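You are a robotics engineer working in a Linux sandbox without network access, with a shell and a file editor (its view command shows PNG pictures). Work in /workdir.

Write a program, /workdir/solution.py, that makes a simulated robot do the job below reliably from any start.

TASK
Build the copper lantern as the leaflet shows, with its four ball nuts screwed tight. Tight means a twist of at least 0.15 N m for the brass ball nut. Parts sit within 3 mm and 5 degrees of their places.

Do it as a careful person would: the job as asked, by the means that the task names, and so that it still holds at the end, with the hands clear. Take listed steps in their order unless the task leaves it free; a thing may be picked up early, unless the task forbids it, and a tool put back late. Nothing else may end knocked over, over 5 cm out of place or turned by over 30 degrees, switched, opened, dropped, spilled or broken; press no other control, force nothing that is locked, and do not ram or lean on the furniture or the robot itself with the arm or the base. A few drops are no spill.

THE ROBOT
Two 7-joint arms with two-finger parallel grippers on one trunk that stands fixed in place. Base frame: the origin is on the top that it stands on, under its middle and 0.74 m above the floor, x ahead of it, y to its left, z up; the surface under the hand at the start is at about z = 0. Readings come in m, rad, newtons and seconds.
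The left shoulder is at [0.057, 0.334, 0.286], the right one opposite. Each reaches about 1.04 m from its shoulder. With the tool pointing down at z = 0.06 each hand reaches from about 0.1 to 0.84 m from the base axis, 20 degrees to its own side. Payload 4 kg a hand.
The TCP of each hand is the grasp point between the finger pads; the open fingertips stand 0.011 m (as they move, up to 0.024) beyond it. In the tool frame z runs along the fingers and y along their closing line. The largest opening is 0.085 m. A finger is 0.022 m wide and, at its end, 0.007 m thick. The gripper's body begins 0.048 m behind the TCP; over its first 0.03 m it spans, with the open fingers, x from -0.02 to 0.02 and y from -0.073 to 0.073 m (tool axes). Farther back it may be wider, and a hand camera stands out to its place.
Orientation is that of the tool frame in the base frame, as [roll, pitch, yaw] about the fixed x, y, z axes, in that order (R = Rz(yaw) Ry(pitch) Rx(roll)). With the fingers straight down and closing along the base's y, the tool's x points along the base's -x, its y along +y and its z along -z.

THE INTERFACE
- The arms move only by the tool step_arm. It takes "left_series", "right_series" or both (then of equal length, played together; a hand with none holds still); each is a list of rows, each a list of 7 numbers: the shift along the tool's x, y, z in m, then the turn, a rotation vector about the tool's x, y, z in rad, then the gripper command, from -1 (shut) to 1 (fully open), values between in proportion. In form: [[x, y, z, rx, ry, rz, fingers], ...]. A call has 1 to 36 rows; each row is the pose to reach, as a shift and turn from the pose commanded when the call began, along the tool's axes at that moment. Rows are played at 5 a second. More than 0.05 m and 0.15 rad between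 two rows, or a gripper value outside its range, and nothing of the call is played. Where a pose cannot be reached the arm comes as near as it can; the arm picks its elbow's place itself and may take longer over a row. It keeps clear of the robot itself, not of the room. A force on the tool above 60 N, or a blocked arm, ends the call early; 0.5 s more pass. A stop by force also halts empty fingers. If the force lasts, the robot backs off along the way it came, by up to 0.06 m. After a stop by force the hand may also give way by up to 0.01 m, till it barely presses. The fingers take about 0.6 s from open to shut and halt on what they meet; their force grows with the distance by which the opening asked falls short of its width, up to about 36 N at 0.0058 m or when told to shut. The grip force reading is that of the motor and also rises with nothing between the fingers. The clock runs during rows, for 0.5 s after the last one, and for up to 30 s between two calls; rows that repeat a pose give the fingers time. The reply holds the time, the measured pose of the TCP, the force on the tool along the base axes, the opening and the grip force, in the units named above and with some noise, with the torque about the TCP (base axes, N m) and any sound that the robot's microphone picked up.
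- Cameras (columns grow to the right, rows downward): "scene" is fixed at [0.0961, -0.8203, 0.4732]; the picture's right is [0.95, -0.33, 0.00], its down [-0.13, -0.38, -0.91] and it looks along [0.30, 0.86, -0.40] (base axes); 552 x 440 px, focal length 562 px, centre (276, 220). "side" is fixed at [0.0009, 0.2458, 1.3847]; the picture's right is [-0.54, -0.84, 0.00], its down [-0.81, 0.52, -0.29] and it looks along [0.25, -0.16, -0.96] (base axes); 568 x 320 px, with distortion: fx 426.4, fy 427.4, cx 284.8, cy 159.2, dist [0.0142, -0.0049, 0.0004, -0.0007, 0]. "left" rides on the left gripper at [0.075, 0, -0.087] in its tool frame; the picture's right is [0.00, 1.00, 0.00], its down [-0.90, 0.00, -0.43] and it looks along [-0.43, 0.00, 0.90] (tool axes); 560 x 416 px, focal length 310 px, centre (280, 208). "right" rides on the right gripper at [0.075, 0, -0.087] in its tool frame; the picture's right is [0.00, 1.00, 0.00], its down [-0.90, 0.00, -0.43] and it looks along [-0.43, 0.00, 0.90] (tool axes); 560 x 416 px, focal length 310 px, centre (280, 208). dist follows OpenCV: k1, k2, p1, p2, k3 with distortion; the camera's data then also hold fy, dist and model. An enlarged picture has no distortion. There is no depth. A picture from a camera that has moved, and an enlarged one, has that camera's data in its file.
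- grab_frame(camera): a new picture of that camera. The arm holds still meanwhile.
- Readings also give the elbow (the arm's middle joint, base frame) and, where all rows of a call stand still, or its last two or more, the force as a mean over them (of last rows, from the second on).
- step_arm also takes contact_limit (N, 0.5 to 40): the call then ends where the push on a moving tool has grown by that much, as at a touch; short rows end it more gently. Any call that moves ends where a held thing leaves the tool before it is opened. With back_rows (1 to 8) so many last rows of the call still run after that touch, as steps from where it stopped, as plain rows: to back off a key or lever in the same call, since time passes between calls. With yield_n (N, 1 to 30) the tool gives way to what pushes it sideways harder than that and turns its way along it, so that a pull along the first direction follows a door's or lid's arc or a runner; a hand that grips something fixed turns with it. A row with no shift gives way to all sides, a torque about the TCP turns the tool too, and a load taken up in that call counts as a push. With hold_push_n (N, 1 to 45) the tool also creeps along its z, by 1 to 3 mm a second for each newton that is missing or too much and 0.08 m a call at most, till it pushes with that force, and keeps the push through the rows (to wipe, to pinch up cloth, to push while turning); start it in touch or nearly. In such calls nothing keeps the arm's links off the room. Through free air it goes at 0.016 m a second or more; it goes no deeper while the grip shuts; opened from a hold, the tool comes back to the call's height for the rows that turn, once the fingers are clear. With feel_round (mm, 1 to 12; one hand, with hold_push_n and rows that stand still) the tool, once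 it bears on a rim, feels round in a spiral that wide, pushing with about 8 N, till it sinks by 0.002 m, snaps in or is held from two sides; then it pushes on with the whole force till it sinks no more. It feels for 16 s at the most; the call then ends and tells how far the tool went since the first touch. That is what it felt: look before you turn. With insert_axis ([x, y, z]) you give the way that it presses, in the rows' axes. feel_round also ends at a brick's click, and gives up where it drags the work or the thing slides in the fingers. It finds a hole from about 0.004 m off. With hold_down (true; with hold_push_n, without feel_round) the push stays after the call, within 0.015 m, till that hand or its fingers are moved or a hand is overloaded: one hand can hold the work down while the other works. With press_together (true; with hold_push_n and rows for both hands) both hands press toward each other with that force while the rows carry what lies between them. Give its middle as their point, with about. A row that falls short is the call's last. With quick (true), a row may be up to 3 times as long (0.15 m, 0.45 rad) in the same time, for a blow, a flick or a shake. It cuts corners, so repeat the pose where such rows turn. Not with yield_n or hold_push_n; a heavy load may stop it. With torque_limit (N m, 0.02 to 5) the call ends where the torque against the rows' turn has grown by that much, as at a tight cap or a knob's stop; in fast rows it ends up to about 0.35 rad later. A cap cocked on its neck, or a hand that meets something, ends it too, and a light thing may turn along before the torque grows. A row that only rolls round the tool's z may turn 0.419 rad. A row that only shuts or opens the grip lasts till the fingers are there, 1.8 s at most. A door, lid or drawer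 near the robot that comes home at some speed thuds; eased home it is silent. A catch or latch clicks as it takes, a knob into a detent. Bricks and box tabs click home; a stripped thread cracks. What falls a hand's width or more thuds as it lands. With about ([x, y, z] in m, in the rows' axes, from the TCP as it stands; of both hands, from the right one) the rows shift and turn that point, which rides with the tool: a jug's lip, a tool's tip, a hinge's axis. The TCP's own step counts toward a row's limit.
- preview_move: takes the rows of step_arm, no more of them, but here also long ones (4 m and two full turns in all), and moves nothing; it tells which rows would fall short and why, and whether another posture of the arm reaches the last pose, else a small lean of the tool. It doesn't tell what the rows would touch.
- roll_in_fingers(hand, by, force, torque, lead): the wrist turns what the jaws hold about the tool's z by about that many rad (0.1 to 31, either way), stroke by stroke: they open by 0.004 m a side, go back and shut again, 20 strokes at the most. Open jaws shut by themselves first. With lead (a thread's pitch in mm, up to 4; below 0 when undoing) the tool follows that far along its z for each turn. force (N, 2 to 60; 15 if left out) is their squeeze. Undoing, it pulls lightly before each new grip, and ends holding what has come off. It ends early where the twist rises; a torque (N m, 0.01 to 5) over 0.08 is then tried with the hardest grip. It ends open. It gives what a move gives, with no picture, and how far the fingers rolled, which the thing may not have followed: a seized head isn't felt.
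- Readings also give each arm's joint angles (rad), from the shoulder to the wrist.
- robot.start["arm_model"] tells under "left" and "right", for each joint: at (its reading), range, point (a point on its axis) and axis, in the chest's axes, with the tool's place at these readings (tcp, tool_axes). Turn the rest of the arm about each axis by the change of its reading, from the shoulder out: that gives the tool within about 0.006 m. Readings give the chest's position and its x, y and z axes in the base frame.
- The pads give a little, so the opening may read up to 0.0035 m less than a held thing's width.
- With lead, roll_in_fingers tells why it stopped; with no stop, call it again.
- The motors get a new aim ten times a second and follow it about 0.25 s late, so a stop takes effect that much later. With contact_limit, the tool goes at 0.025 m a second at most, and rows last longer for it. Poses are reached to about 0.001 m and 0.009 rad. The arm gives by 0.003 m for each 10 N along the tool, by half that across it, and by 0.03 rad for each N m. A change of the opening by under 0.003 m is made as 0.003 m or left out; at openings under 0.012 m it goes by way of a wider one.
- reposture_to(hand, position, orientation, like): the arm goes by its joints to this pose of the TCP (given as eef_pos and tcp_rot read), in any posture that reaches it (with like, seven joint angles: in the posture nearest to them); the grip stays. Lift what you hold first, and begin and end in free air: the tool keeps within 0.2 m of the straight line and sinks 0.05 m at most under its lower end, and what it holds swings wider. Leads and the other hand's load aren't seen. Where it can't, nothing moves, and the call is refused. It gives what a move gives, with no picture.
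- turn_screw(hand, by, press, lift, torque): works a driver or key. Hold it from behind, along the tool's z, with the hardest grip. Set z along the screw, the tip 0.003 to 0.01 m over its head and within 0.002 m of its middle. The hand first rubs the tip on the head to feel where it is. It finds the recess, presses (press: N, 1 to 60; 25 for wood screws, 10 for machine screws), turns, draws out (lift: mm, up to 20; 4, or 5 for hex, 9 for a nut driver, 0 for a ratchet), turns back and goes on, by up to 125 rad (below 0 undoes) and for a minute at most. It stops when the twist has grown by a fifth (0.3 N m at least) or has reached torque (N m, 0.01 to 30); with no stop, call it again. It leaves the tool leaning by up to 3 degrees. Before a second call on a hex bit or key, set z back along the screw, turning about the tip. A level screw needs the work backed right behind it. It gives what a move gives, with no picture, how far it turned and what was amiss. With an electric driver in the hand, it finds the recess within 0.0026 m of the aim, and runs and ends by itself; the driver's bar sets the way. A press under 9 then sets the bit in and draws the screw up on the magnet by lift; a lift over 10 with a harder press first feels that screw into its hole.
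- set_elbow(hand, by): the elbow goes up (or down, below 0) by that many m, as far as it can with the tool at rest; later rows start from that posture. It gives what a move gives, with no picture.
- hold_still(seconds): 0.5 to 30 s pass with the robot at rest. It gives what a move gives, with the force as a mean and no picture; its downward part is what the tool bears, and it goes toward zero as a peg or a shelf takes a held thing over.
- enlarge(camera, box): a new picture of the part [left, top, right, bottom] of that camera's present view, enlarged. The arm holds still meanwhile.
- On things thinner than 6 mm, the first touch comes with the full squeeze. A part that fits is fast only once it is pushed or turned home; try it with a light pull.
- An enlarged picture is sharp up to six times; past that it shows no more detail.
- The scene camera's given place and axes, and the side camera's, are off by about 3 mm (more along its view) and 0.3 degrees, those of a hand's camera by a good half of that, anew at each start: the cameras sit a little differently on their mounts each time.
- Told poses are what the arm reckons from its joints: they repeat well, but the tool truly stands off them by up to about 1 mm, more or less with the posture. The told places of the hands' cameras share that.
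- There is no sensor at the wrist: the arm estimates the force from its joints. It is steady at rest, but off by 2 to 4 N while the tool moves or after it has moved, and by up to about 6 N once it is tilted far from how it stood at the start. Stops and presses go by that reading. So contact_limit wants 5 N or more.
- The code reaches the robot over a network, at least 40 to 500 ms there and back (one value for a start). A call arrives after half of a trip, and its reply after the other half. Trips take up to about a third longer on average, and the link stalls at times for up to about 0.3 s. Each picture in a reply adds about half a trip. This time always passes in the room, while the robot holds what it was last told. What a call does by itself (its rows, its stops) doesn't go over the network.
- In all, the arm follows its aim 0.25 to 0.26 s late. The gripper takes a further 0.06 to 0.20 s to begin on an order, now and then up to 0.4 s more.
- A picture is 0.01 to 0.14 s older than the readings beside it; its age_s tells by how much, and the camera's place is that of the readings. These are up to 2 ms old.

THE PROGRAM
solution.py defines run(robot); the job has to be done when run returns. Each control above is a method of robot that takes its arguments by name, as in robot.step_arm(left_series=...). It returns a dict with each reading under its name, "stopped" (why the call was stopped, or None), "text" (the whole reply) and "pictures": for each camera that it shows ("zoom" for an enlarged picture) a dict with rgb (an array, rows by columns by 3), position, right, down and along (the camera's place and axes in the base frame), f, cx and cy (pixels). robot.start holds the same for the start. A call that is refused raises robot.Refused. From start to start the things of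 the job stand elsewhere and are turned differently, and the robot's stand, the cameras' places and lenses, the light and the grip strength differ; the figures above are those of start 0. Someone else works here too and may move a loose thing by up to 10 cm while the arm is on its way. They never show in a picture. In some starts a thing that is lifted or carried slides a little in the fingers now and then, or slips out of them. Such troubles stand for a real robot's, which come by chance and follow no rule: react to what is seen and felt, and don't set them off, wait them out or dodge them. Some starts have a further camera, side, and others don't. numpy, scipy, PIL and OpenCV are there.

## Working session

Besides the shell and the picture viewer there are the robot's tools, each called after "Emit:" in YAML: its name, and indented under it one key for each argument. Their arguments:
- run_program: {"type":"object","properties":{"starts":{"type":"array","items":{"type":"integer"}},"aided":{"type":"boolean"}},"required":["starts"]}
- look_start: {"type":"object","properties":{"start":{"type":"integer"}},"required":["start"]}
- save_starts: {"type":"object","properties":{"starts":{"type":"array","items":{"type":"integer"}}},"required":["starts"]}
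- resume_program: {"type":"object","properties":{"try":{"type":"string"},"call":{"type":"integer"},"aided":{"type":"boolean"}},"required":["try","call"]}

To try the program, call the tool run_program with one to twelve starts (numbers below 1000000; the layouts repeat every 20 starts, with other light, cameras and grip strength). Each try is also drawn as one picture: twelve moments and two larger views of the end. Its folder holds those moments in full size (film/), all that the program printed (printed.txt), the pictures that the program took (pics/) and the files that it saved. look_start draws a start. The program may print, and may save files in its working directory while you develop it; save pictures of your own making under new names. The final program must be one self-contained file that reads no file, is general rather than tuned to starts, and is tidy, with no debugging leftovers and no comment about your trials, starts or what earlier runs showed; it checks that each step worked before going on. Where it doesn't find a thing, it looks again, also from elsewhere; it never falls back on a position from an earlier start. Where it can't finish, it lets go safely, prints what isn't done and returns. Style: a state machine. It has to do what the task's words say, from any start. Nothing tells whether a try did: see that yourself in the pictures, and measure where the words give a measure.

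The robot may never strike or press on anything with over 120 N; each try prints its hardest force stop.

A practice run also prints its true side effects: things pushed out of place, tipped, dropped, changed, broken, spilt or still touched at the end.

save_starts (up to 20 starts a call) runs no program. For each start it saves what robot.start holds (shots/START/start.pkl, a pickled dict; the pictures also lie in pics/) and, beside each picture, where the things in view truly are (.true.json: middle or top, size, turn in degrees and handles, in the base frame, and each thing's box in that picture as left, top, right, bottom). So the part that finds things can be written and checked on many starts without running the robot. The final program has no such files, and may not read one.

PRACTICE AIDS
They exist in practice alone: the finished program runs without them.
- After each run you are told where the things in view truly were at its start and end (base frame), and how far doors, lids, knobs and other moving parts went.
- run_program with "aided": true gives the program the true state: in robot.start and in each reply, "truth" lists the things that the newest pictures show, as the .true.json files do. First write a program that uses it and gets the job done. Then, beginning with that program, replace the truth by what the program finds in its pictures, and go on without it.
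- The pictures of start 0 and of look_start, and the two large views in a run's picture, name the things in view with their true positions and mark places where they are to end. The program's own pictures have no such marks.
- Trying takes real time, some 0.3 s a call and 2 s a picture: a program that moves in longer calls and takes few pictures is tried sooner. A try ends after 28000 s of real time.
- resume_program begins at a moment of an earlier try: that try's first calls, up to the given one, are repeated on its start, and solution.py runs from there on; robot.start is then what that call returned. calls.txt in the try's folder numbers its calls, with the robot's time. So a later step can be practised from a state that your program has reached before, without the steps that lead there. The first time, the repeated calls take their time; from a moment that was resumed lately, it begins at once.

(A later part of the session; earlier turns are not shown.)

```bash
cd /workdir; cat src/f_machine.py
```

```text
# ---------------------------------------------------------------- the state machine

class State(enum.Enum):
    SURVEY = enum.auto()
    CHOOSE = enum.auto()
    APPROACH = enum.auto()
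    GRASP = enum.auto()
    LIFT = enum.auto()
    CARRY = enum.auto()
    ALIGN = enum.auto()
    INSERT = enum.auto()
    SCREW = enum.auto()
    RELEASE = enum.auto()
    CHECK = enum.auto()
    TAKE_UP = enum.auto()
    SET_UP = enum.auto()
    REVISIT = enum.auto()
    REGRIP = enum.auto()
    PUT_BACK = enum.auto()
    RECOVER = enum.auto()
    GIVE_UP = enum.auto()
    FINISH = enum.auto()
    DONE = enum.auto()


SURVEY_ROWS = {"left": (0.39, 0.22, 0.05, -0.12), "right": (-0.56, -0.39, -0.22, -0.05, 0.12)}
HOVER = 6 * MM
TIGHT = 0.24                # N m; well over what the leaflet asks, as the wrist's reading is rough
MOST_LEAN = np.radians(1.5)
RETRY_SHIFTS = np.array([(0, 0), (0, 0), (1, 0), (-1, 0), (0, 1), (0, -1), (2.5, 0), (-2.5, 0)]) * MM
MOST_PLANS = 30
MOST_REVISITS = 8
MOST_SETBACKS = 20          # in a row, with no part fitted between them


class Builder:
    """Each state is a method that returns the next state."""

    def __init__(self, robot):
        self.robot = robot
        self.arms = [Arm(robot, "left"), Arm(robot, "right")]
        self.world = World()
        self.calibrated = self.lantern_lost = False
        self.plan = None
        self.held = None            # the part's pose in the tool frame, while one is held
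        self.surveys = self.setbacks = self.retries = 0

    # ------------------------------------------------------------ looking

    def make_way_for(self, arm):
        for other in self.arms:
            if other is not arm:
                other.park()

    def survey_views(self):
        """Pictures of the whole table; each survey takes them from other places."""
        views, aside = [], (0, 0.04, -0.04)[self.surveys % 3]
        for arm in self.arms:
            self.make_way_for(arm)
            arm.asked = WIDEST
            for k, y in enumerate(SURVEY_ROWS[arm.side]):
                x = (0.42, 0.25)[(k + (arm.side == "left") + self.surveys) % 2]
                arm.swing(tool_pose((x, y + aside + arm.sign * 0.075, 0.38), -arm.sign * np.pi / 2))
                views.append(arm.look())
        self.surveys += 1
        return views

    def views_from(self, arm, tools, points):
        self.make_way_for(arm)
        views = []
        for tool in tools:
            arm.swing(tool)
            views.append(arm.look(points))
        return views

    def calibrate_cameras(self):
        base = self.world.base
        for arm in reversed(self.arms):
            views = self.views_from(arm, arm.round_about(raised(base.T, 0.215)[:3, 3]), base.corners)
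            base.T = calibrate(arm.lens, views, base.T)
        self.calibrated = True

    def close_views(self, place, size):
        """Pictures of a place from four sides; the hand keeps as far off as things around it demand."""
        aloof = np.array([0.33, np.clip(place[1], -0.5, 0.4), 0.38])
        for share in np.linspace(0, 1, 6):
            rounds = {arm: arm.round_about((1 - share) * np.r_[place[:2], 0.215] + share * aloof) for arm in self.arms}
            costs = {arm: max(arm.strain(tool) + self.world.tightness(tool, WIDEST, None) for tool in tools)
                     + 40 * norm(tools[0][:2, 3] - place[:2]) for arm, tools in rounds.items()}
            arm = min(costs, key=costs.get)
            if costs[arm] < 2.5 + 40 * share * norm(place[:2] - aloof[:2]):
                break
        return self.views_from(arm, rounds[arm], place + size * np.array(list(itertools.product((-1, 1), repeat=3))))

    def search(self, shape, views):
        """Looks closely at whatever might be a part that has fallen, and adds it if it is one."""
        world = self.world
        for guess in world.suspects(shape, views):
            size = max(shape.radius, shape.height / 2)
            close = self.close_views(guess[:3, 3] + UP * min(shape.radius, shape.height / 2), size)
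            match = examine(shape, guess, close, world.bodies())
            thing = Thing(shape, match.T)
            _log("  examined", shape.name, guess[:3, 3] / MM, "share %.2f/%d" % (match.share, match.count), apply(match.T, shape.middle) / MM, np.degrees(tilt_of(match.T)).round())
            if match.share > CONFIRMED and match.count > 100:
                thing.askew = tilt_of(match.T) * size > 2.5 * MM
                world.things.append(thing)
                world.map_room(views)
                return
            world.mistaken.append(Thing(shape, guess))

    def sight_part(self, span, turn):
        """Finds the wanted part within `span` of where it was seen; returns the view."""
        arm, thing = self.plan.arm, self.plan.thing
        view = arm.look(thing.corners, span + 3 * MM)
        spans = (span, span, 0, 0, 0, turn if thing.shape.period else 0)
        match = locate(thing.shape, level(thing.T), [view], spans, resting_doubt(thing.shape),
                       self.world.bodies(but=[thing]), step=span / 7)
        if match.share < CONFIRMED or match.count < 20:
            thing.astray = False
            self.world.mistaken.append(thing)
            raise Trouble(f"the {thing.shape.name} is not where it was")
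        thing.T = match.T
        return view

    def sight_lantern(self, span, doubt):
        """Finds the lantern within `span` of where it was seen, if enough of it shows; returns the view."""
        arm, world = self.plan.arm, self.world
        lantern, others = world.lantern(), world.bodies(but=[world.base] + world.fitted())
        view = arm.look(apply(world.base.T, lantern.corners), span)
        match = locate(lantern, grounded(world.base.T), [view], (span, span, 0, 0, 0, span / 0.1),
                       [doubt, doubt, 0.7 * MM, 0.003, 0.003, doubt / 0.1], others, step=1.2 * MM)
        if match.count >= 60:
            if match.share < FOUND:
                self.lantern_lost = True
                raise Trouble("the lantern is not where it was")
            world.move_base(match.T)
        return view

    def sight_rod(self):
        """Takes the lantern's place from the very rod that the nut goes on, as the frame has play on the rods."""
        world, rod = self.world, grounded(self.goal())
        view = self.plan.arm.look(apply(rod, ROD_TIP.corners))
        match = locate(ROD_TIP, rod, [view], (2 * MM, 2 * MM, 0, 0, 0, 0), [3 * MM] * 2 + [1e-6] * 4,
                       [(NUT.solids, self.plan.thing.T, 0.7 * MM)], step=0.7 * MM)
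        world.move_base(shifted(grounded(world.base.T), (match.T - rod)[:3, 3] * (match.share > CONFIRMED)))

    def sight_held(self):
        """Finds how the part now sits in the fingers. Only edges that run across the picture show a slide."""
        arm, thing, shape = self.plan.arm, self.plan.thing, self.plan.thing.shape
        if not self.holding():
            raise Trouble(f"the {shape.name} is no longer between the fingers")
        start, room = arm.at @ self.held, max(self.plan.job.depth - self.slide(), 4 * MM)
        view = arm.look(np.vstack([apply(T, shape.corners) for T in (start, raised(start, -room))]), 6 * MM)
        across = shape.edges[np.abs(view.trace(shape.edges, start[None])[1][0, :, 1]) > 0.5]
        spin = {ROOF: 0.05, FRAME: 0.01, PANE: 0.005}.get(shape, 1e-6)
        doubt = [0.6 * MM, 0.3 * MM, 0.4 * MM, 0.005, 0.01, spin]
        pivot = tool_pose(arm.at[:3, 3], heading_of(arm.at))
        firm = fit(shape, start, [view], doubt, pivot=pivot, reach=1.2 * MM, edges=across)
        slid = locate(shape, raised(start, -room / 2), [view], (3 * MM, 0, room / 2 + 6 * MM, 0, 0.03, 0),
                      [2 * MM, 0.3 * MM, room, 0.01, 0.015, spin], pivot=pivot, step=0.7 * MM, edges=across)
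        match = fit(shape, (slid if slid.share > firm.share + 0.12 else firm).T, [view], doubt, pivot=pivot,
                    reach=0.7 * MM)
        if match.share < CONFIRMED:
            raise Trouble(f"the {shape.name} does not show in the fingers")
        self.held, thing.T = inv(view.tool) @ match.T, match.T

    def sight_placed(self):
        """Finds the part that was let go, at its seat or close to it; None if it does not show."""
        arm, thing, goal = self.plan.arm, self.plan.thing, self.goal()
        view = arm.look(apply(goal, thing.shape.corners), 8 * MM)
        match = self.world.match_seated(thing, view)
        astray = locate(thing.shape, raised(goal, 5 * MM), [view], (7 * MM, 7 * MM, 7 * MM, 0, 0, 0),
                        [8 * MM, 8 * MM, 8 * MM, 0.05, 0.05, 0.05 if thing.shape.period else 1e-6],
                        self.world.bodies(but=[thing]), step=1.4 * MM)
        if astray.share > match.share + 0.15:
            match = astray
        return match.T if match.share > FOUND else None

    # ------------------------------------------------------------ handling

    def holding(self):
        return self.held is not None and self.plan.arm.opening > self.plan.job.squeeze + 1.2 * MM

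    def slide(self):
        """How far the held part has slid down in the fingers."""
        return -(self.plan.grip @ self.held)[2, 3]

    def grip_pose(self):
        T, grip = self.plan.thing.T, self.plan.grip
        tool = level(T) @ grip
        tool[:2, 3] = (T @ grip)[:2, 3]
        return tool

    def grip_held(self):
        """The part's pose in the fingers that have just shut; the pads centre and square it."""
        offset = inv(self.plan.arm.at) @ self.grip_pose()
        return pose(offset[:3, 3] * (1, 0, 1), turn_of(offset) * (0, 1, 0)) @ inv(self.plan.grip)

    def goal(self):
        """Where the part's foot has to go."""
        plan = self.plan
        if plan.seat is None:
            return plan.goal
        seat = level(self.world.base.T) @ plan.seat
        return seat @ upright(yaw=min(plan.job.turns, key=lambda a: abs(wrap(yaw_of(seat) + a - yaw_of(plan.goal)))))

    def entry(self):
        """How far above its goal the held part can first touch."""
        if self.plan.seat is not None:
            return self.plan.job.entry
        return {POST: 30 * MM, PANE: 13 * MM}.get(self.plan.thing.shape, 0) if self.plan.goal[2, 3] > 3 * MM else 0

    def bring_foot_to(self, height, guarded=False):
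        """Takes the held part to a height over its goal, and makes up for what the arm stays short."""
        arm, goal = self.plan.arm, self.goal()
        aside = RETRY_SHIFTS[self.retries % len(RETRY_SHIFTS)]
        foot = shifted(goal, upright(yaw=heading_of(goal @ self.plan.grip))[:3, :3] @ (*aside, height))
        tool = foot @ inv(self.held)
        if not guarded:
            arm.slide(tool)
        elif arm.feel(straight(arm.aim, tool, 0.005), 10):
            raise Trouble(f"the {self.plan.thing.shape.name} met something on its way down")
        short = (foot - arm.at @ self.held)[:3, 3] * (1, 1, 0)
        if guarded and norm(short) > 0.4 * MM:
            arm.nudge(0.6 * short)
        self.plan.thing.T = arm.at @ self.held

    def lower_round_part(self, tool):
        """Takes the open fingers over a grip pose and feels its way down to it."""
        arm = self.plan.arm
        arm.follow(straight(arm.aim, raised(tool, arm.aim[2, 3] - tool[2, 3])))
        if arm.feel(straight(arm.aim, tool, 0.005), 9):
            raise Trouble(f"the hand met something on its way to the {self.plan.thing.shape.name}")

    def shut(self):
        arm, job = self.plan.arm, self.plan.job
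        arm.grip(job.squeeze)
        if abs(arm.opening - job.width + 1 * MM) > 3 * MM:
            raise Trouble(f"the fingers did not take the {job.shape.name}")

    def let_go(self):
        """Opens the fingers, only a crack at first, so that the part comes to rest before it is free to tip."""
        arm, job = self.plan.arm, self.plan.job
        for opening in (job.width + 4 * MM, job.straddle):
            if arm.asked < opening:
                arm.grip(opening)
        self.held = None

    def withdraw(self):
        """Takes the hand clear of the part and all around it."""
        self.let_go()
        self.plan.arm.rise_to(max(CLEAR_HEIGHT, self.plan.thing.corners[:, 2].max()) + 0.038)

    # ------------------------------------------------------------ states

    def survey(self):
        """Finds the base and all loose parts from above."""
        if not self.surveys:
            for arm in self.arms:
                arm.rise_to(0.38)
            for arm in sorted(self.arms, key=lambda arm: -arm.sign * arm.at[1, 3]):
                arm.unwind()
        views = self.survey_views()
        if self.calibrated:
            self.world.find_lantern(views)
        else:
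            self.world.find_base(views)
            self.calibrate_cameras()
        self.world.find_parts(views)
        self.world.map_room(views)
        self.lantern_lost, job = False, self.world.next_job()
        if job and not self.world.loose(job.shape):
            self.search(job.shape, views)
        return State.CHOOSE

    def choose(self):
        """Takes the leaflet's next step and picks a part, an arm and a grip for it."""
        self.plan, self.retries = None, 0
        if self.setbacks > MOST_SETBACKS:
            return State.GIVE_UP
        for thing in self.world.fitted():
            if not thing.checked and thing.revisits < MOST_REVISITS:
                self.plan = thing.plan
                return State.REVISIT
        job = self.world.next_job()
        if job is None:
            return State.FINISH
        if not self.world.loose(job.shape):
            raise Trouble(f"no {job.shape.name} was found")
        for plan in itertools.islice(Planner(self.world, self.arms, job).best_first(), MOST_PLANS):
            self.make_way_for(plan.arm)
            above_part, above_goal = overhead(plan.thing.T, plan.grip), overhead(plan.goal, plan.grip)
            if plan.arm.can_follow([above_part, plan.thing.T @ plan.grip, above_part,
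                                    viewpoint(plan.goal, plan.grip), above_goal, plan.goal @ plan.grip]):
                self.plan = plan
                return State.TAKE_UP if plan.thing.askew else State.APPROACH
        raise Trouble(f"neither arm can move the {job.shape.name}")

    def approach(self):
        """Checks the part from above and lowers the open fingers round it."""
        arm = self.plan.arm
        arm.asked = self.plan.job.straddle
        arm.swing(overhead(level(self.plan.thing.T), self.plan.grip))
        self.sight_part(9 * MM, 0.09)
        self.lower_round_part(self.grip_pose())
        return State.GRASP

    def grasp(self):
        """Centres the fingers on the part and shuts them."""
        arm, thing = self.plan.arm, self.plan.thing
        view = self.sight_part(4 * MM, 0.04)
        miss = (self.grip_pose() - view.tool)[:3, 3]
        if norm(miss) > 0.6 * MM:
            arm.nudge(miss)
        self.shut()
        self.held, self.plan.origin, thing.astray = self.grip_held(), level(thing.T), False
        return State.LIFT

    def lift(self):
        """Lifts the part and checks the hold; one that has slid too far goes back, to be taken anew."""
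        plan = self.plan
        plan.arm.rise_to(overhead(plan.goal, plan.grip)[2, 3])
        self.sight_held()
        if self.slide() > plan.job.depth / 2 and plan.goal is not plan.origin and not self.retries:
            print(f"LIFT: the {plan.thing.shape.name} has slid by {self.slide() / MM:.0f} mm")
            return State.PUT_BACK
        return State.CARRY

    def carry(self):
        """Takes the part over its goal."""
        arm, over_goal = self.plan.arm, raised(viewpoint(self.goal(), self.plan.grip), self.slide())
        arm.rise_to(over_goal[2, 3])
        arm.swing(over_goal)
        return State.ALIGN

    def align(self):
        """Lines the part up over its goal: first from travelling height, then from just above."""
        seated = self.plan.seat is not None
        self.sight_held()
        if seated:
            self.sight_lantern(7 * MM, 10 * MM)
        if seated and self.plan.thing.shape is NUT:
            self.sight_rod()
        high, low = CLEAR_HEIGHT - self.goal()[2, 3], self.entry() + HOVER
        self.bring_foot_to(high)
        self.bring_foot_to(low, guarded=True)
        if seated and high - low > 0.06:
            self.sight_lantern(1.2 * MM, 0.7 * MM)
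            self.bring_foot_to(low)
        return State.INSERT

    def insert(self):
        """Lowers the part until it bears, and checks that this is at its seat."""
        plan, arm, thing = self.plan, self.plan.arm, self.plan.thing
        on_thread = thing.shape is NUT and plan.seat is not None
        bottom = self.goal()[2, 3] + THREAD * on_thread
        drop = (arm.at @ self.held)[2, 3] - bottom
        entered, beyond = min(HOVER + 4 * MM, drop), drop + (1.5 if plan.seat is None else 15) * MM
        marks = [raised(arm.aim, -depth) for depth in (0, entered, max(drop - 4 * MM, entered), beyond)]
        path = [T for a, b, stride in zip(marks, marks[1:], (1 * MM, 5 * MM, 1 * MM)) for T in straight(a, b, stride)]
        touched = arm.feel(path, 8)
        thing.T = arm.at @ self.held
        short = thing.T[2, 3] - bottom
        _log(f"  touched {touched} at {short / MM:.1f} mm")
        if not touched and plan.seat is not None:
            raise Trouble(f"the {thing.shape.name} found nothing to stand on")
        if short > (0.6 * MM if on_thread else np.clip(self.entry() / 2, 3 * MM, 5 * MM)):
            raise Trouble(f"the {thing.shape.name} stopped {short / MM:.0f} mm too high")
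        if plan.seat is None:
            return State.RELEASE
        self.sight_lantern(2.4 * MM, 1 * MM)
        thing.seat, thing.plan = plan.seat, plan
        return State.SCREW if on_thread else State.RELEASE

    def screw(self):
        """Turns the nut on. It is tight once the twist is reached at the end of its thread, or again and again."""
        arm, nut = self.plan.arm, self.plan.thing
        self.held = None
        turned, stopped = arm.roll(31.0, TIGHT)
        nut.turned, nut.stops = nut.turned + max(turned, 1.0), nut.stops + stopped
        nut.T = raised(self.goal(), THREAD * max(1 - nut.turned / THREAD_TURN, 0))
        nut.tight = stopped and (nut.turned > 0.8 * THREAD_TURN or nut.stops > 2)
        if nut.tight:
            return State.RELEASE
        if nut.turned > (2 + nut.revisits / 2) * THREAD_TURN:
            raise Trouble("the ball nut does not come tight")
        return State.REGRIP if arm.at[2, 3] > self.grip_pose()[2, 3] + 3 * MM else State.SCREW

    def release(self):
        """Lets go and rises clear."""
        self.withdraw()
        if self.plan.seat is not None:
            return State.CHECK
        self.plan.thing.T = self.goal()
        self.plan.thing.stagings += 1
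        self.setbacks += 1
        if self.plan.thing.askew:
            self.world.lose(self.plan.thing)
        return State.SURVEY if self.lantern_lost or self.plan.thing.askew else State.CHOOSE

    def check(self):
        """Looks whether the part sits as the leaflet shows, and whether the panes still stand upright."""
        thing, world = self.plan.thing, self.world
        view = self.sight_lantern(6 * MM, 5 * MM)
        goal, T = self.goal(), self.sight_placed()
        if T is None:
            world.lose(thing)
            raise Trouble(f"the {thing.shape.name} does not show where it was put")
        miss = norm(apply(T, thing.shape.middle) - apply(goal, thing.shape.middle))
        _log("  off", (apply(T, thing.shape.middle) - apply(goal, thing.shape.middle)) / MM, np.degrees(tilt_of(T)))
        if thing.shape is PANE:
            for pane in world.fitted(PANE):
                pane.checked &= tilt_of(world.match_seated(pane, view).T) < MOST_LEAN
        in_place = miss < 3 * MM and tilt_of(T) < (MOST_LEAN if thing.shape is PANE else np.radians(5))
        if in_place and (thing.tight or thing.shape is not NUT):
            thing.checked, self.setbacks = True, 0
            return State.CHOOSE
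        print(f"CHECK: the {thing.shape.name} sits {miss / MM:.0f} mm off its place")
        thing.T, thing.revisits, self.setbacks = T, thing.revisits + 1, self.setbacks + 1
        if thing.shape is NUT or thing.shape is PANE and norm(T[:3, 3] - goal[:3, 3]) < 3 * MM:
            return State.REGRIP if thing.revisits < MOST_REVISITS else State.CHOOSE
        thing.seat, thing.astray = None, True
        return State.CHOOSE

    def take_up(self):
        """Takes a fallen part just as it lies."""
        plan, arm = self.plan, self.plan.arm
        arm.asked = plan.job.straddle
        arm.swing(overhead(plan.thing.T, plan.grip))
        self.lower_round_part(plan.thing.T @ plan.grip)
        self.shut()
        self.held, plan.origin = inv(plan.grip), plan.thing.T
        return State.SET_UP if plan.righting else State.LIFT

    def set_up(self):
        """Turns a toppled part in the air and sets it down on the table."""
        plan, arm = self.plan, self.plan.arm
        tool = plan.goal @ plan.grip
        arm.rise_to(overhead(plan.origin, plan.grip)[2, 3])
        arm.swing(overhead(plan.goal, plan.grip))
        arm.slide(raised(tool, 0.02))
        arm.feel(straight(arm.aim, raised(tool, -2 * MM), 1.2 * MM), 8)
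        return State.RELEASE

    def revisit(self):
        """Goes back over a fitted part that is not known to sit well."""
        arm = self.plan.arm
        self.plan.thing.revisits += 1
        self.make_way_for(arm)
        arm.asked = self.plan.job.straddle
        arm.swing(overhead(self.goal(), self.plan.grip))
        return State.CHECK

    def regrip(self):
        """Takes a fitted part anew where it stands: a nut to screw it on, a leaning pane to stand it upright."""
        arm, thing, goal = self.plan.arm, self.plan.thing, self.goal()
        tool = goal @ self.plan.grip
        self.let_go()
        if thing.shape is NUT:
            height = np.clip(thing.T[2, 3] - goal[2, 3], 0, THREAD)
            self.lower_round_part(tool_pose(tool[:3, 3] + UP * height, heading_of(arm.aim)))
            return State.SCREW
        self.lower_round_part(shifted(tool, apply(thing.T, thing.shape.middle) - apply(goal, thing.shape.middle)))
        arm.slide(tool)
        arm.grip(self.plan.job.squeeze)
        return State.RELEASE

    def put_back(self):
        """Turns the plan round, so that the held part returns to where it was taken from."""
        self.plan.seat, self.plan.goal, self.retries = None, self.plan.origin, 0
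        return State.CARRY

    def recover(self):
        """Tries again with the part that is still held, or else takes stock anew."""
        if self.setbacks > MOST_SETBACKS:
            return State.GIVE_UP
        if self.holding() and self.plan.thing.seat is None:
            self.retries += 1
            if self.plan.righting:
                return State.SET_UP
            hopeless = self.lantern_lost or self.retries >= len(RETRY_SHIFTS)
            return State.PUT_BACK if hopeless and self.plan.goal is not self.plan.origin else State.CARRY
        if self.held is not None and self.plan.thing.seat is None:
            self.world.lose(self.plan.thing)
        if self.plan:
            self.withdraw()
        self.plan = None
        return State.SURVEY

    def give_up(self):
        """Sets down what is held: where it came from or, if the arm does not get there, straight below."""
        if self.holding():
            arm, above = self.plan.arm, overhead(self.plan.origin, self.plan.grip)
            with contextlib.suppress(Trouble):
                arm.rise_to(above[2, 3])
                arm.swing(above)
            arm.feel(straight(arm.aim, raised(arm.aim, -(arm.at @ self.held)[2, 3] - 0.01), 0.004), 8)
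        if self.plan:
            self.withdraw()
        return State.FINISH

    def finish(self):
        """Tells what is not done, and takes both hands away."""
        missing = {job.shape.name: len(job.seats) - sum(thing.checked for thing in self.world.fitted(job.shape))
                   for job in LEAFLET}
        undone = [f"{count} x {name}" for name, count in missing.items() if count]
        print("Not done: " + ", ".join(undone) if undone else "The lantern is built.")
        if not self.holding():
            for arm in self.arms:
                arm.park()
        return State.DONE

    def step(self, state):
        try:
            return getattr(self, state.name.lower())()
        except (Trouble, self.robot.Refused) as trouble:
            print(f"{state.name}: {trouble}")
            self.setbacks += 1
            return {State.GIVE_UP: State.FINISH, State.FINISH: State.DONE}.get(state, State.RECOVER)


def run(robot):
    builder, state = Builder(robot), State.SURVEY
    while state is not State.DONE:
        state = builder.step(state)
```

```bash
cd /workdir/w; cat mk.sh harness.py x_fall.py x_fast.py cases.py ex.py; ls; ls ../runs | tail -30; free -m; nproc; df -h /workdir
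```

```text
#!/bin/bash
# mk.sh [final | run call [extra.py]]
cd /workdir
if [ "$1" = final ]; then cat src/[a-z]_*.py | grep -v '^ *_log(' > solution.py
else cat src/[a-z]_*.py w/harness.py > solution.py
  [ -n "$2" ] && echo "_RESUME=('$1',$2)" >> solution.py
  [ -n "$3" ] && cat $3 >> solution.py
fi
python3 -m py_compile solution.py && rm -rf __pycache__

# ================= dev harness (never part of the final program)
import pickle as _pk, os as _os, time as _time, traceback as _tb, glob as _glob
np.set_printoptions(precision=2, suppress=True, linewidth=200)
_LOG = []
def _log(*a):
    _LOG.append(' '.join(map(str, a)))
    if _ECHO[0]: print(_LOG[-1])
    else:
        with open('log.txt', 'a') as f: f.write(_LOG[-1] + '\n')
_ECHO = [False]
_SHARED = {k: v for k, v in globals().items() if isinstance(v, Shape)}
_SHARED.update({'job%d' % i: j for i, j in enumerate(LEAFLET)})
class _P(_pk.Pickler):
    def persistent_id(s, o):
        if isinstance(o, (_Rec, _Replay)): return 'robot'
        if isinstance(o, (Shape, Job)):
            for k, v in _SHARED.items():
                if v is o: return k
        if isinstance(o, State): return 'state:' + o.name
        if isinstance(o, type) and o.__name__ in globals() and globals()[o.__name__] is o: return 'class:' + o.__name__
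class _U(_pk.Unpickler):
    def persistent_load(s, k):
        if k.startswith('class:'): return globals()[k[6:]]
        return s.robot if k == 'robot' else State[k[6:]] if k.startswith('state:') else _SHARED[k]
def _load(path, robot):
    u = _U(open(path, 'rb')); u.robot = robot; return u.load()
class _Rec:
    def __init__(s, robot, n=0): s.r, s.n, s.start, s.Refused, s.clock = robot, n, robot.start, robot.Refused, 0; s.save(robot.start, 'start', {})
    def save(s, r, name, kw):
        r = dict(r); r['pictures'] = {k: {**p, 'rgb': cv2.imencode('.png', p['rgb'])[1]} for k, p in (r.get('pictures') or {}).items()}
        with open('rec.pkl', 'ab') as f: _pk.dump((s.n, name, r), f)
    def __getattr__(s, name):
        def call(**kw):
            s.n += 1
            try: r = getattr(s.r, name)(**kw)
            except s.Refused as e:
                _log('  #%d REFUSED %s %s' % (s.n, name, e)); s.save({'refused': str(e)}, name, kw); raise
            s.clock = r.get('clock', s.clock); s.save(r, name, kw)
            if name in ('roll_in_fingers', 'preview_move') or r.get('stopped') or 'sound' in r['text'] or 'heard' in r['text']:
                t = [l for l in r['text'].split('\n') if not l.startswith(('left_', 'right_', 'chest', 'clock', 'left joints', 'right joints'))]
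                if t != ['every row is in reach']: _log('  #%d %s: %s' % (s.n, name, ' | '.join(t).replace('; the commanded pose now lies on the row\'s line, as far along as the tool got', '')[:420]))
            return r
        return call
class _Replay:
    class Refused(Exception): pass
    def __init__(s, folder, n=None):
        s.items = {}; f = open(folder + '/rec.pkl', 'rb'); s.clock = 0
        try:
            while True: k, name, r = _pk.load(f); s.items[k] = (name, r)
        except EOFError: pass
        s.n = min(s.items) if n is None else n; s.start = s.get(min(s.items))
    def get(s, k):
        r = dict(s.items[k][1]); r['pictures'] = {c: {**p, 'rgb': cv2.imdecode(p['rgb'], 1)} for c, p in r['pictures'].items()}; return r
    def __getattr__(s, name):
        def call(**kw):
            k = s.n + 1
            while k in s.items and s.items[k][0] != name and s.items[k][0] in ('step_arm', 'preview_move'): k += 1
            if k not in s.items: raise KeyboardInterrupt('end of record')
            if s.items[k][0] != name: return s.get(max(j for j in s.items if j <= s.n and s.items[j][0] == name))
            s.n = k; r = s.get(k); s.clock = r.get('clock', s.clock)
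            if 'refused' in r: raise s.Refused(r['refused'])
            return r
        return call
_DEPTH = [0]; _ROBOT = [None]; _FITS = []
def _watch(fn, quiet=False):
    def g(*a, **k):
        _DEPTH[0] += 1
        try: m = fn(*a, **k)
        finally: _DEPTH[0] -= 1
        if not _DEPTH[0] and not quiet:
            shape, start, views = a[:3]; A = views[0].tool[:3, :3]
            _log('  #%d %s %s %.2f/%d d' % (_ROBOT[0].n, fn.__name__, shape.name, m.share, m.count), A.T @ (m.T - start)[:3, 3] * 1e3, A.T @ start[:3, :3] @ turn_of(inv(start) @ m.T) * 1e3)
            if _ECHO[0]: _FITS.append((_ROBOT[0].n, shape, start, views, m, a, k))
        return m
    return g
fit, locate, detect = _watch(fit), _watch(locate), _watch(detect, True)
def _drive(builder, state, robot, save=True, until=None):
    _ROBOT[0] = robot
    while state is not State.DONE:
        if save:
            _os.makedirs('ck', exist_ok=True); room = builder.world.room
            if room is not None: builder.world.room = room.astype(np.float16) if state is State.CHOOSE else None
            _P(open('ck/%04d_%s.pkl' % (robot.n, state.name), 'wb')).dump((builder, state)); builder.world.room = room
        p = builder.plan
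        _log('#%d t=%.0f %s' % (robot.n, robot.clock, state.name), *([p.job.shape.name, p.arm.side, 'cost %.1f lean %.0f' % (p.cost, np.degrees(lean_of(p.grip))), 'staging' * (p.seat is None), p.thing.T[:3, 3] * 1e3] if state is State.APPROACH else []))
        if until and until(builder, state): return state
        state = builder.step(state)
    return state
def _restore(folder, call, robot):
    files = sorted(_glob.glob(folder + '/ck/%04d_*.pkl' % call), key=_os.path.getmtime); builder, state = _load(files[-1], robot)
    if builder.world.room is None:
        fs = [f for f in sorted(_glob.glob(folder + '/ck/*_CHOOSE.pkl')) if int(_os.path.basename(f)[:4]) <= call]
        if fs: builder.world.room = _load(fs[-1], robot)[0].world.room
    pass
    return builder, state
_print = print
def print(*a):
    _print(*a)
    if not _ECHO[0]:
        with open('log.txt', 'a') as f: f.write('>> ' + ' '.join(map(str, a)) + '\n')
def run(robot):
    resume = globals().get('_RESUME')
    rec = _Rec(robot, resume[1] if resume else 0)
    builder, state = _restore('/workdir/runs/' + resume[0], resume[1], rec) if resume else (Builder(rec), State.SURVEY)
    try:
        if '_experiment' in globals(): _ROBOT[0] = rec; return _experiment(builder, state, rec)
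        _drive(builder, state, rec)
    except Exception:
        _log(_tb.format_exc()); raise
# practice only: a part is dropped on purpose during its carry; the try ends once that kind is fitted
exec(open('/workdir/w/x_fast.py').read())
_SHAPES = [NUT, POST, NUT, HOLDER, NUT, POST, FRAME, ROOF, NUT, TEA_LIGHT, POST, HOLDER]
_carry, _ST = Builder.carry, {'drops': 0}
def _c(self):
    plan, arm = self.plan, self.plan.arm
    if plan.thing.shape is _ST['shape'] and not _ST['fell'] and _ST['drops'] < 3 and plan.seat is not None:
        rng = _ST['rng']; path = arm.way(arm.aim, viewpoint(self.goal(), plan.grip))[:30]
        k = rng.integers(0, max(1, int(len(path) * .5))); path = path[:k + 4]; path += path[-1:] * 4; rows = arm.rows(path)
        for r in rows[k:]: r[6] = min(1, 2 * (plan.job.width + .02) / WIDEST - 1)
        arm.read(self.robot.step_arm(**{arm.side + '_series': rows})); arm.aim = arm.at; arm.grip(plan.job.squeeze); _ST['drops'] += 1
        raise Trouble('FORCED drop')
    return _carry(self)
_take = Builder.take_up
def _t(self):
    _ST['fell'] = True; p = self.plan
    _log('  take', p.arm.side, 'cost %.1f' % p.cost, 'leans %.0f %.0f' % tuple(np.degrees([lean_of(p.thing.T @ p.grip), lean_of(p.goal @ p.grip)])), 'tilts %.0f %.0f' % tuple(np.degrees([tilt_of(p.thing.T), tilt_of(p.goal)])), p.goal[:3, 3] * 1e3)
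    return _take(self)
Builder.carry, Builder.take_up = _c, _t
def _experiment(b, state, rec):
    import os
    s = int(os.getcwd().split('start')[-1].split('_')[0].split('/')[0]) if 'start' in os.getcwd() else int(abs(rec.start['left_eef_pos'][0] * 1e4 + rec.start['right_eef_pos'][1] * 1e6))
    shape = _SHAPES[s % 12]; _ST.update(shape=shape, fell=False, rng=np.random.default_rng(s)); _log('TEST', shape.name, os.getcwd())
    job = JOBS[shape]
    World.next_job = lambda self: job
    _loose = World.loose
    World.loose = lambda self, sh: [t for t in _loose(self, sh) if all(apart(t.T, o) > .004 for o in _ST.get('others', []))]
    def done(b, st):
        p = b.plan
        if st is State.CARRY and 'others' not in _ST: _ST['others'] = [t.T for t in b.world.all_of(shape) if t is not p.thing]
        if st is State.INSERT and p.seat is not None: _log('END fell', _ST['fell'], 'held tilt %.1f' % np.degrees(tilt_of(p.thing.T))); p.arm.look(); return True
        if b.surveys > 8 or b.setbacks > 14: _log('TOO LONG'); return True
    _drive(b, state, rec, until=done)
# practice only: nuts are merely started on their threads, which makes a try three times quicker
THREAD = 0.2 * MM; THREAD_TURN = 1.0
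for _s in JOBS[NUT].seats: _s[2, 3] = 142.3 * MM
_roll = Arm.roll
Arm.roll = lambda self, by, torque: (_roll(self, 1.0, torque)[0] + 1, True)
exec(open('ev.py').read())
import re
BYNAME={s.name:s for s in NAMES}
def view_at(R,b,k):
    r=R.get(k); p=r['pictures']['zoom']; rd=next(R.items[j][1] for j in range(k,-1,-1) if 'left_tcp_rot' in R.items[j][1])
    arm=min(b.arms,key=lambda a:norm(np.array(rd[a.side+'_eef_pos'])-p['position'])); arm.read(rd)
    return View(p,arm.lens,arm.at,max(arm.opening,7*MM))
def cases(pat):
    """yields dicts: one for each search, with its examinations"""
    for d in sorted(glob.glob('/workdir/runs/'+pat+'*')):
        R=_Replay(d,0); _ROBOT[0]=R; n=0; cur=None; cks=sorted(glob.glob(d+'/ck/*_CHOOSE.pkl'))
        enl=[k for k in sorted(R.items) if R.items[k][0]=='enlarge']
        for l in open(d+'/log.txt'):
            m=re.match(r'\s*#(\d+)',l)
            if m: n=int(m[1])
            if re.match(r'#\d+ t=\d+ SURVEY',l): cur=dict(run=d[-11:],n=n,R=R,ex=[],ks=[k for k in enl if k>n][:9])
            m=re.match(r'\s+examined (.*) \[(.*)\] share (\S+) \[(.*)\] (\S+)( yaw \S+)?',l)
            if m: cur['shape']=BYNAME[m[1]]; cur['ex'].append(dict(n=n,guess=np.array(m[2].split(),float)*MM,share=m[3],mid=np.array(m[4].split(),float)*MM,ks=[k for k in enl if k<=n][-4:]))
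            if re.match(r'#\d+ t=\d+ CHOOSE',l) and cur and cur['ex']:
                b,_=_load([f for f in cks if int(os.path.basename(f)[:4])==n][0],R); W=b.world; W.room=W.room.astype(float); e=cur['ex'][-1]; cur['found']=None
                t=W.things[-1]
                if t.shape is cur['shape'] and norm(apply(t.T,t.shape.middle)-e['mid'])<1e-4: cur['found']=W.things.pop()
                seen={}
                for k in range(cur['n']+1,n+1):
                    for t in R.items[k][1].get('truth') or []:
                        if t['name'].endswith(NAMES[cur['shape']]): seen[tuple(np.round(t['centre'],2))]=t
                cur['lost']=[t for t in seen.values() if all(norm(np.array(t['centre'][:2])-o.T[:2,3])>.006 for o in W.all_of(cur['shape']))]
                cur['b']=b; yield cur; cur=None
def tile(view,shape,T,others,text,size=230):
    im=draw(view,shape,T,others) if T is not None else view.rgb[...,::-1].copy(); im=cv2.resize(im[:,72:488],(size,size),interpolation=cv2.INTER_AREA); cv2.putText(im,text,(2,12),0,.42,(0,255,255),1); return im
def sheet(ims,cols,out='b.png'):
    while len(ims)%cols: ims.append(ims[0]*0)
    cv2.imwrite(out,np.vstack([np.hstack(ims[i:i+cols]) for i in range(0,len(ims),cols)]))
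if __name__=='__main__':
    ims=[]
    for spec in sys.argv[1:]:
        run,*ns=spec.split(':')
        for c in cases(run):
            for e in c['ex']:
                if str(e['n']) in ns or 'x' in ns and float(e['share'][:4])>.55:
                    sh=c['shape']; T=c['found'].T if c['found'] and e is c['ex'][-1] else None
                    big=Shape('x',[POSTURES[sh][-1].edges if len(POSTURES[sh])>1 else sh.edges],[],POSTURES[sh][-1].solids)
                    for k in e['ks'][::2]: ims.append(tile(view_at(c['R'],c['b'],k),big,None if T is None else T@inv(POSTURES[sh][-1].part),[],'%s#%d %s'%(run[-2:],e['n'],e['share']),300))
    sheet(ims,4)
"""ex.py runs: examinations and takes against the truth"""
import sys,re,pickle,numpy as np,glob
for d in sum((sorted(glob.glob('/workdir/runs/'+a+'*')) for a in sys.argv[1:]),[]):
    tr={}; f=open(d+'/rec.pkl','rb')
    try:
        while True:
            k,name,r=pickle.load(f)
            if r.get('truth') and r['pictures']: tr[k]=r['truth']
    except EOFError: pass
    out=[]; n=0; miss=0
    for l in open(d+'/log.txt'):
        m=re.match(r'\s*#(\d+)',l)
        if m: n=int(m[1])
        m=re.match(r'\s+examined (.*) \[(.*)\] share (\S+) \[(.*)\] (\S+)',l)
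        if m:
            c=np.array(m[4].split(),float); ts=[t for k in range(n-8,n+1) for t in tr.get(k,[]) if t['name'].endswith(m[1].split()[-1])]
            t=min(ts,key=lambda t:np.linalg.norm(np.array(t['centre'])*1e3-c),default=None); e=np.array(t['centre'])*1e3-c if t else np.ones(3)*99
            if np.linalg.norm(e)<45: out.append('#%d %s t%s(true %d) e%s'%(n,m[3],m[5][:-2],t['tilt'],np.round(e).astype(int)))
            else: out.append('x'+m[3].split('/')[0][1:])
        elif re.match(r'\s+take|END|TOO|Trace|\w+Error',l): out.append(re.sub(r'\s+',' ',re.sub(r'\.\d\d\b','',l)).strip()[:70])
        elif l.startswith('>>'): out.append('<'+('D' if 'FORCED' in l else 'none' if 'was found' in l else l[3:60].strip())+'>')
    print(d[-11:],' '.join(out)[:900])
a.png
b.png
cal_012_start0.pkl
cal_012_start1.pkl
cal_012_start2.pkl
cal_012_start3.pkl
cal_012_start4.pkl
cal_012_start5.pkl
cal_012_start6.pkl
cal_012_start7.pkl
cases.py
col.py
crops.py
dev.py
drops.py
ev.py
ex.py
eyeR.npy
f_machine_old.py
fallen.py
harness.py
lg.py
lib0.py
m2.py
measure.py
mk.sh
mont.py
o1.txt
o2.txt
pic.py
po.py
rd.py
rp.py
sheet.py
sheet0.png
sheet1.png
sheet2.png
sheet3.png
sheet4.png
st.py
sub.py
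survey_prog.py
t1.py
t2.py
t_aim.py
t_b1.py
t_base.py
t_bundle.py
t_chk.py
t_const.py
t_const2.py
t_det.py
t_det2.py
t_det3.py
t_hold.py
t_lan.py
t_lean.py
t_mz.py
t_nudge.py
t_nudge2.py
t_nut.py
t_ov.py
t_plan.py
t_post.py
t_re.py
t_rod.py
t_rod2.py
t_s2.py
t_seat.py
t_slide.py
t_stock.py
t_sus.py
t_tip2.py
t_wick.py
world_0.pkl
world_1.pkl
world_10.pkl
world_11.pkl
world_12.pkl
world_13.pkl
world_14.pkl
world_15.pkl
world_16.pkl
world_17.pkl
world_18.pkl
world_19.pkl
world_2.pkl
world_3.pkl
world_4.pkl
world_5.pkl
world_6.pkl
world_7.pkl
world_8.pkl
world_9.pkl
x_drop.py
x_fall.py
x_fast.py
x_fast2.py
x_fast3.py
x_survey.py
x_torque.py
020_start50
020_start51
020_start52
020_start53
020_start54
020_start55
021_start60
021_start61
021_start62
021_start63
021_start64
021_start65
021_start66
021_start67
021_start68
021_start69
021_start70
021_start71
022_start72
022_start73
022_start74
022_start75
022_start76
022_start77
022_start78
022_start79
022_start80
022_start81
022_start82
022_start83
               total        used        free      shared  buff/cache   available
Mem:            3984         377        2844          13        1011        3607
Swap:              0           0           0
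2
Filesystem      Size  Used Avail Use% Mounted on
/dev/vda        252G   12G   70G  14% /
```

```bash
cd /workdir/runs; for d in 01[6-9]_* 020_*; do echo "$d: $(grep '^>>' $d/log.txt | cut -c4-80 | uniq -c | head -7 | sed 's/^ *//' | tr '\n' '|' | cut -c1-330)"; done
```

```text
016_start8: 1 GRASP: the ball nut is not where it was|1 The lantern is built.|
016_start9: 1 APPROACH: the pane is not where it was|1 The lantern is built.|
017_start10: 1 SURVEY: the lantern base was not found|1 The lantern is built.|
017_start11: 1 The lantern is built.|
017_start12: 1 The lantern is built.|
017_start13: 1 The lantern is built.|
017_start14: 1 The lantern is built.|
017_start15: 1 GRASP: the ball nut is not where it was|1 The lantern is built.|
017_start16: 1 The lantern is built.|
017_start17: 1 GRASP: the ball nut is not where it was|1 The lantern is built.|
017_start18: 1 GRASP: the tea light is not where it was|1 The lantern is built.|
017_start19: 1 GRASP: the candle holder is not where it was|1 The lantern is built.|
017_start22: 1 CHECK: the pane sits 3 mm off its place|1 The lantern is built.|
017_start23: 1 CHECK: the pane sits 2 mm off its place|1 CHECK: the pane sits 3 mm off its place|1 APPROACH: left arm: the arm fell short|1 The lantern is built.|
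018_start20: 1 CHECK: the pane sits 2 mm off its place|1 INSERT: the pane stopped 5 mm too high|1 The lantern is built.|
018_start21: 1 INSERT: the pane stopped 11 mm too high|1 The lantern is built.|
018_start24: 2 CHECK: the pane sits 2 mm off its place|1 The lantern is built.|
018_start25: 1 The lantern is built.|
018_start26: 1 The lantern is built.|
018_start27: 1 The lantern is built.|
018_start28: 1 CHECK: the pane sits 3 mm off its place|1 The lantern is built.|
018_start29: 1 The lantern is built.|
018_start30: 1 The lantern is built.|
018_start31: 1 GRASP: the tea light is not where it was|1 The lantern is built.|
018_start32: 1 CHECK: the ball nut does not show where it was put|21 CHOOSE: no ball nut was found|1 Not done: 1 x ball nut, 1 x roof|
018_start33: 1 The lantern is built.|
019_start34: 1 CARRY: right arm: stopped in row 8 (right hand): the held thing left the tool|1 INSERT: the ball nut stopped 3 mm too high|1 The lantern is built.|
019_start35: 1 INSERT: the ball nut stopped 2 mm too high|1 The lantern is built.|
019_start36: 1 CHECK: the pane sits 1 mm off its place|1 The lantern is built.|
019_start37: 1 CHECK: the pane sits 3 mm off its place|1 INSERT: the ball nut stopped 2 mm too high|1 The lantern is built.|
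019_start38: 1 CHECK: the pane sits 2 mm off its place|1 INSERT: the ball nut stopped 3 mm too high|1 The lantern is built.|
019_start39: 1 INSERT: the ball nut stopped 2 mm too high|1 The lantern is built.|
019_start40: 1 INSERT: the ball nut stopped 2 mm too high|1 The lantern is built.|
019_start41: 1 INSERT: the tea light found nothing to stand on|1 The lantern is built.|
019_start42: 1 INSERT: the tea light found nothing to stand on|1 The lantern is built.|
019_start43: 4 ALIGN: the post does not show in the fingers|1 CARRY: left arm: stopped in row 1 (left hand): the held thing left the tool; |16 CHOOSE: no post was found|1 Not done: 1 x post, 4 x pane, 1 x top frame, 4 x ball nut, 1 x roof|
019_start44: 1 GRASP: the ball nut is not where it was|1 The lantern is built.|
019_start45: 1 GRASP: the roof is not where it was|1 The lantern is built.|
020_start34: 1 ALIGN: the lantern is not where it was|1 LIFT: right arm: stopped in row 10 (right hand): the held thing left the tool|21 CHOOSE: no ball nut was found|1 Not done: 1 x ball nut, 1 x roof|
020_start43: 1 ALIGN: the lantern is not where it was|1 INSERT: the candle holder stopped 5 mm too high|1 LIFT: left arm: stopped in row 14 (left hand): the held thing left the tool; |20 CHOOSE: neither arm can move the top frame|1 Not done: 1 x top frame, 4 x ball nut, 1 x roof|
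020_start46: 1 ALIGN: the lantern is not where it was|1 The lantern is built.|
020_start47: 1 ALIGN: the lantern is not where it was|1 The lantern is built.|
020_start48: 1 ALIGN: the lantern is not where it was|1 The lantern is built.|
020_start49: 1 ALIGN: the lantern is not where it was|1 The lantern is built.|
020_start50: 1 ALIGN: the lantern is not where it was|1 The lantern is built.|
020_start51: 1 ALIGN: the lantern is not where it was|1 CARRY: left arm: stopped in row 7 (left hand): the held thing left the tool; |1 LIFT: left arm: stopped in row 8 (left hand): the held thing left the tool; t|1 The lantern is built.|
020_start52: 1 CARRY: left arm: stopped in row 4 (left hand): the held thing left the tool; |21 CHOOSE: no post was found|1 Not done: 1 x post, 4 x pane, 1 x top frame, 4 x ball nut, 1 x roof|
020_start53: 1 ALIGN: the lantern is not where it was|1 The lantern is built.|
020_start54: 1 INSERT: the tea light found nothing to stand on|20 ALIGN: the tea light does not show in the fingers|1 Not done: 1 x tea light, 4 x post, 4 x pane, 1 x top frame, 4 x ball nut, 1 x|
020_start55: 1 ALIGN: the lantern is not where it was|1 The lantern is built.|
```

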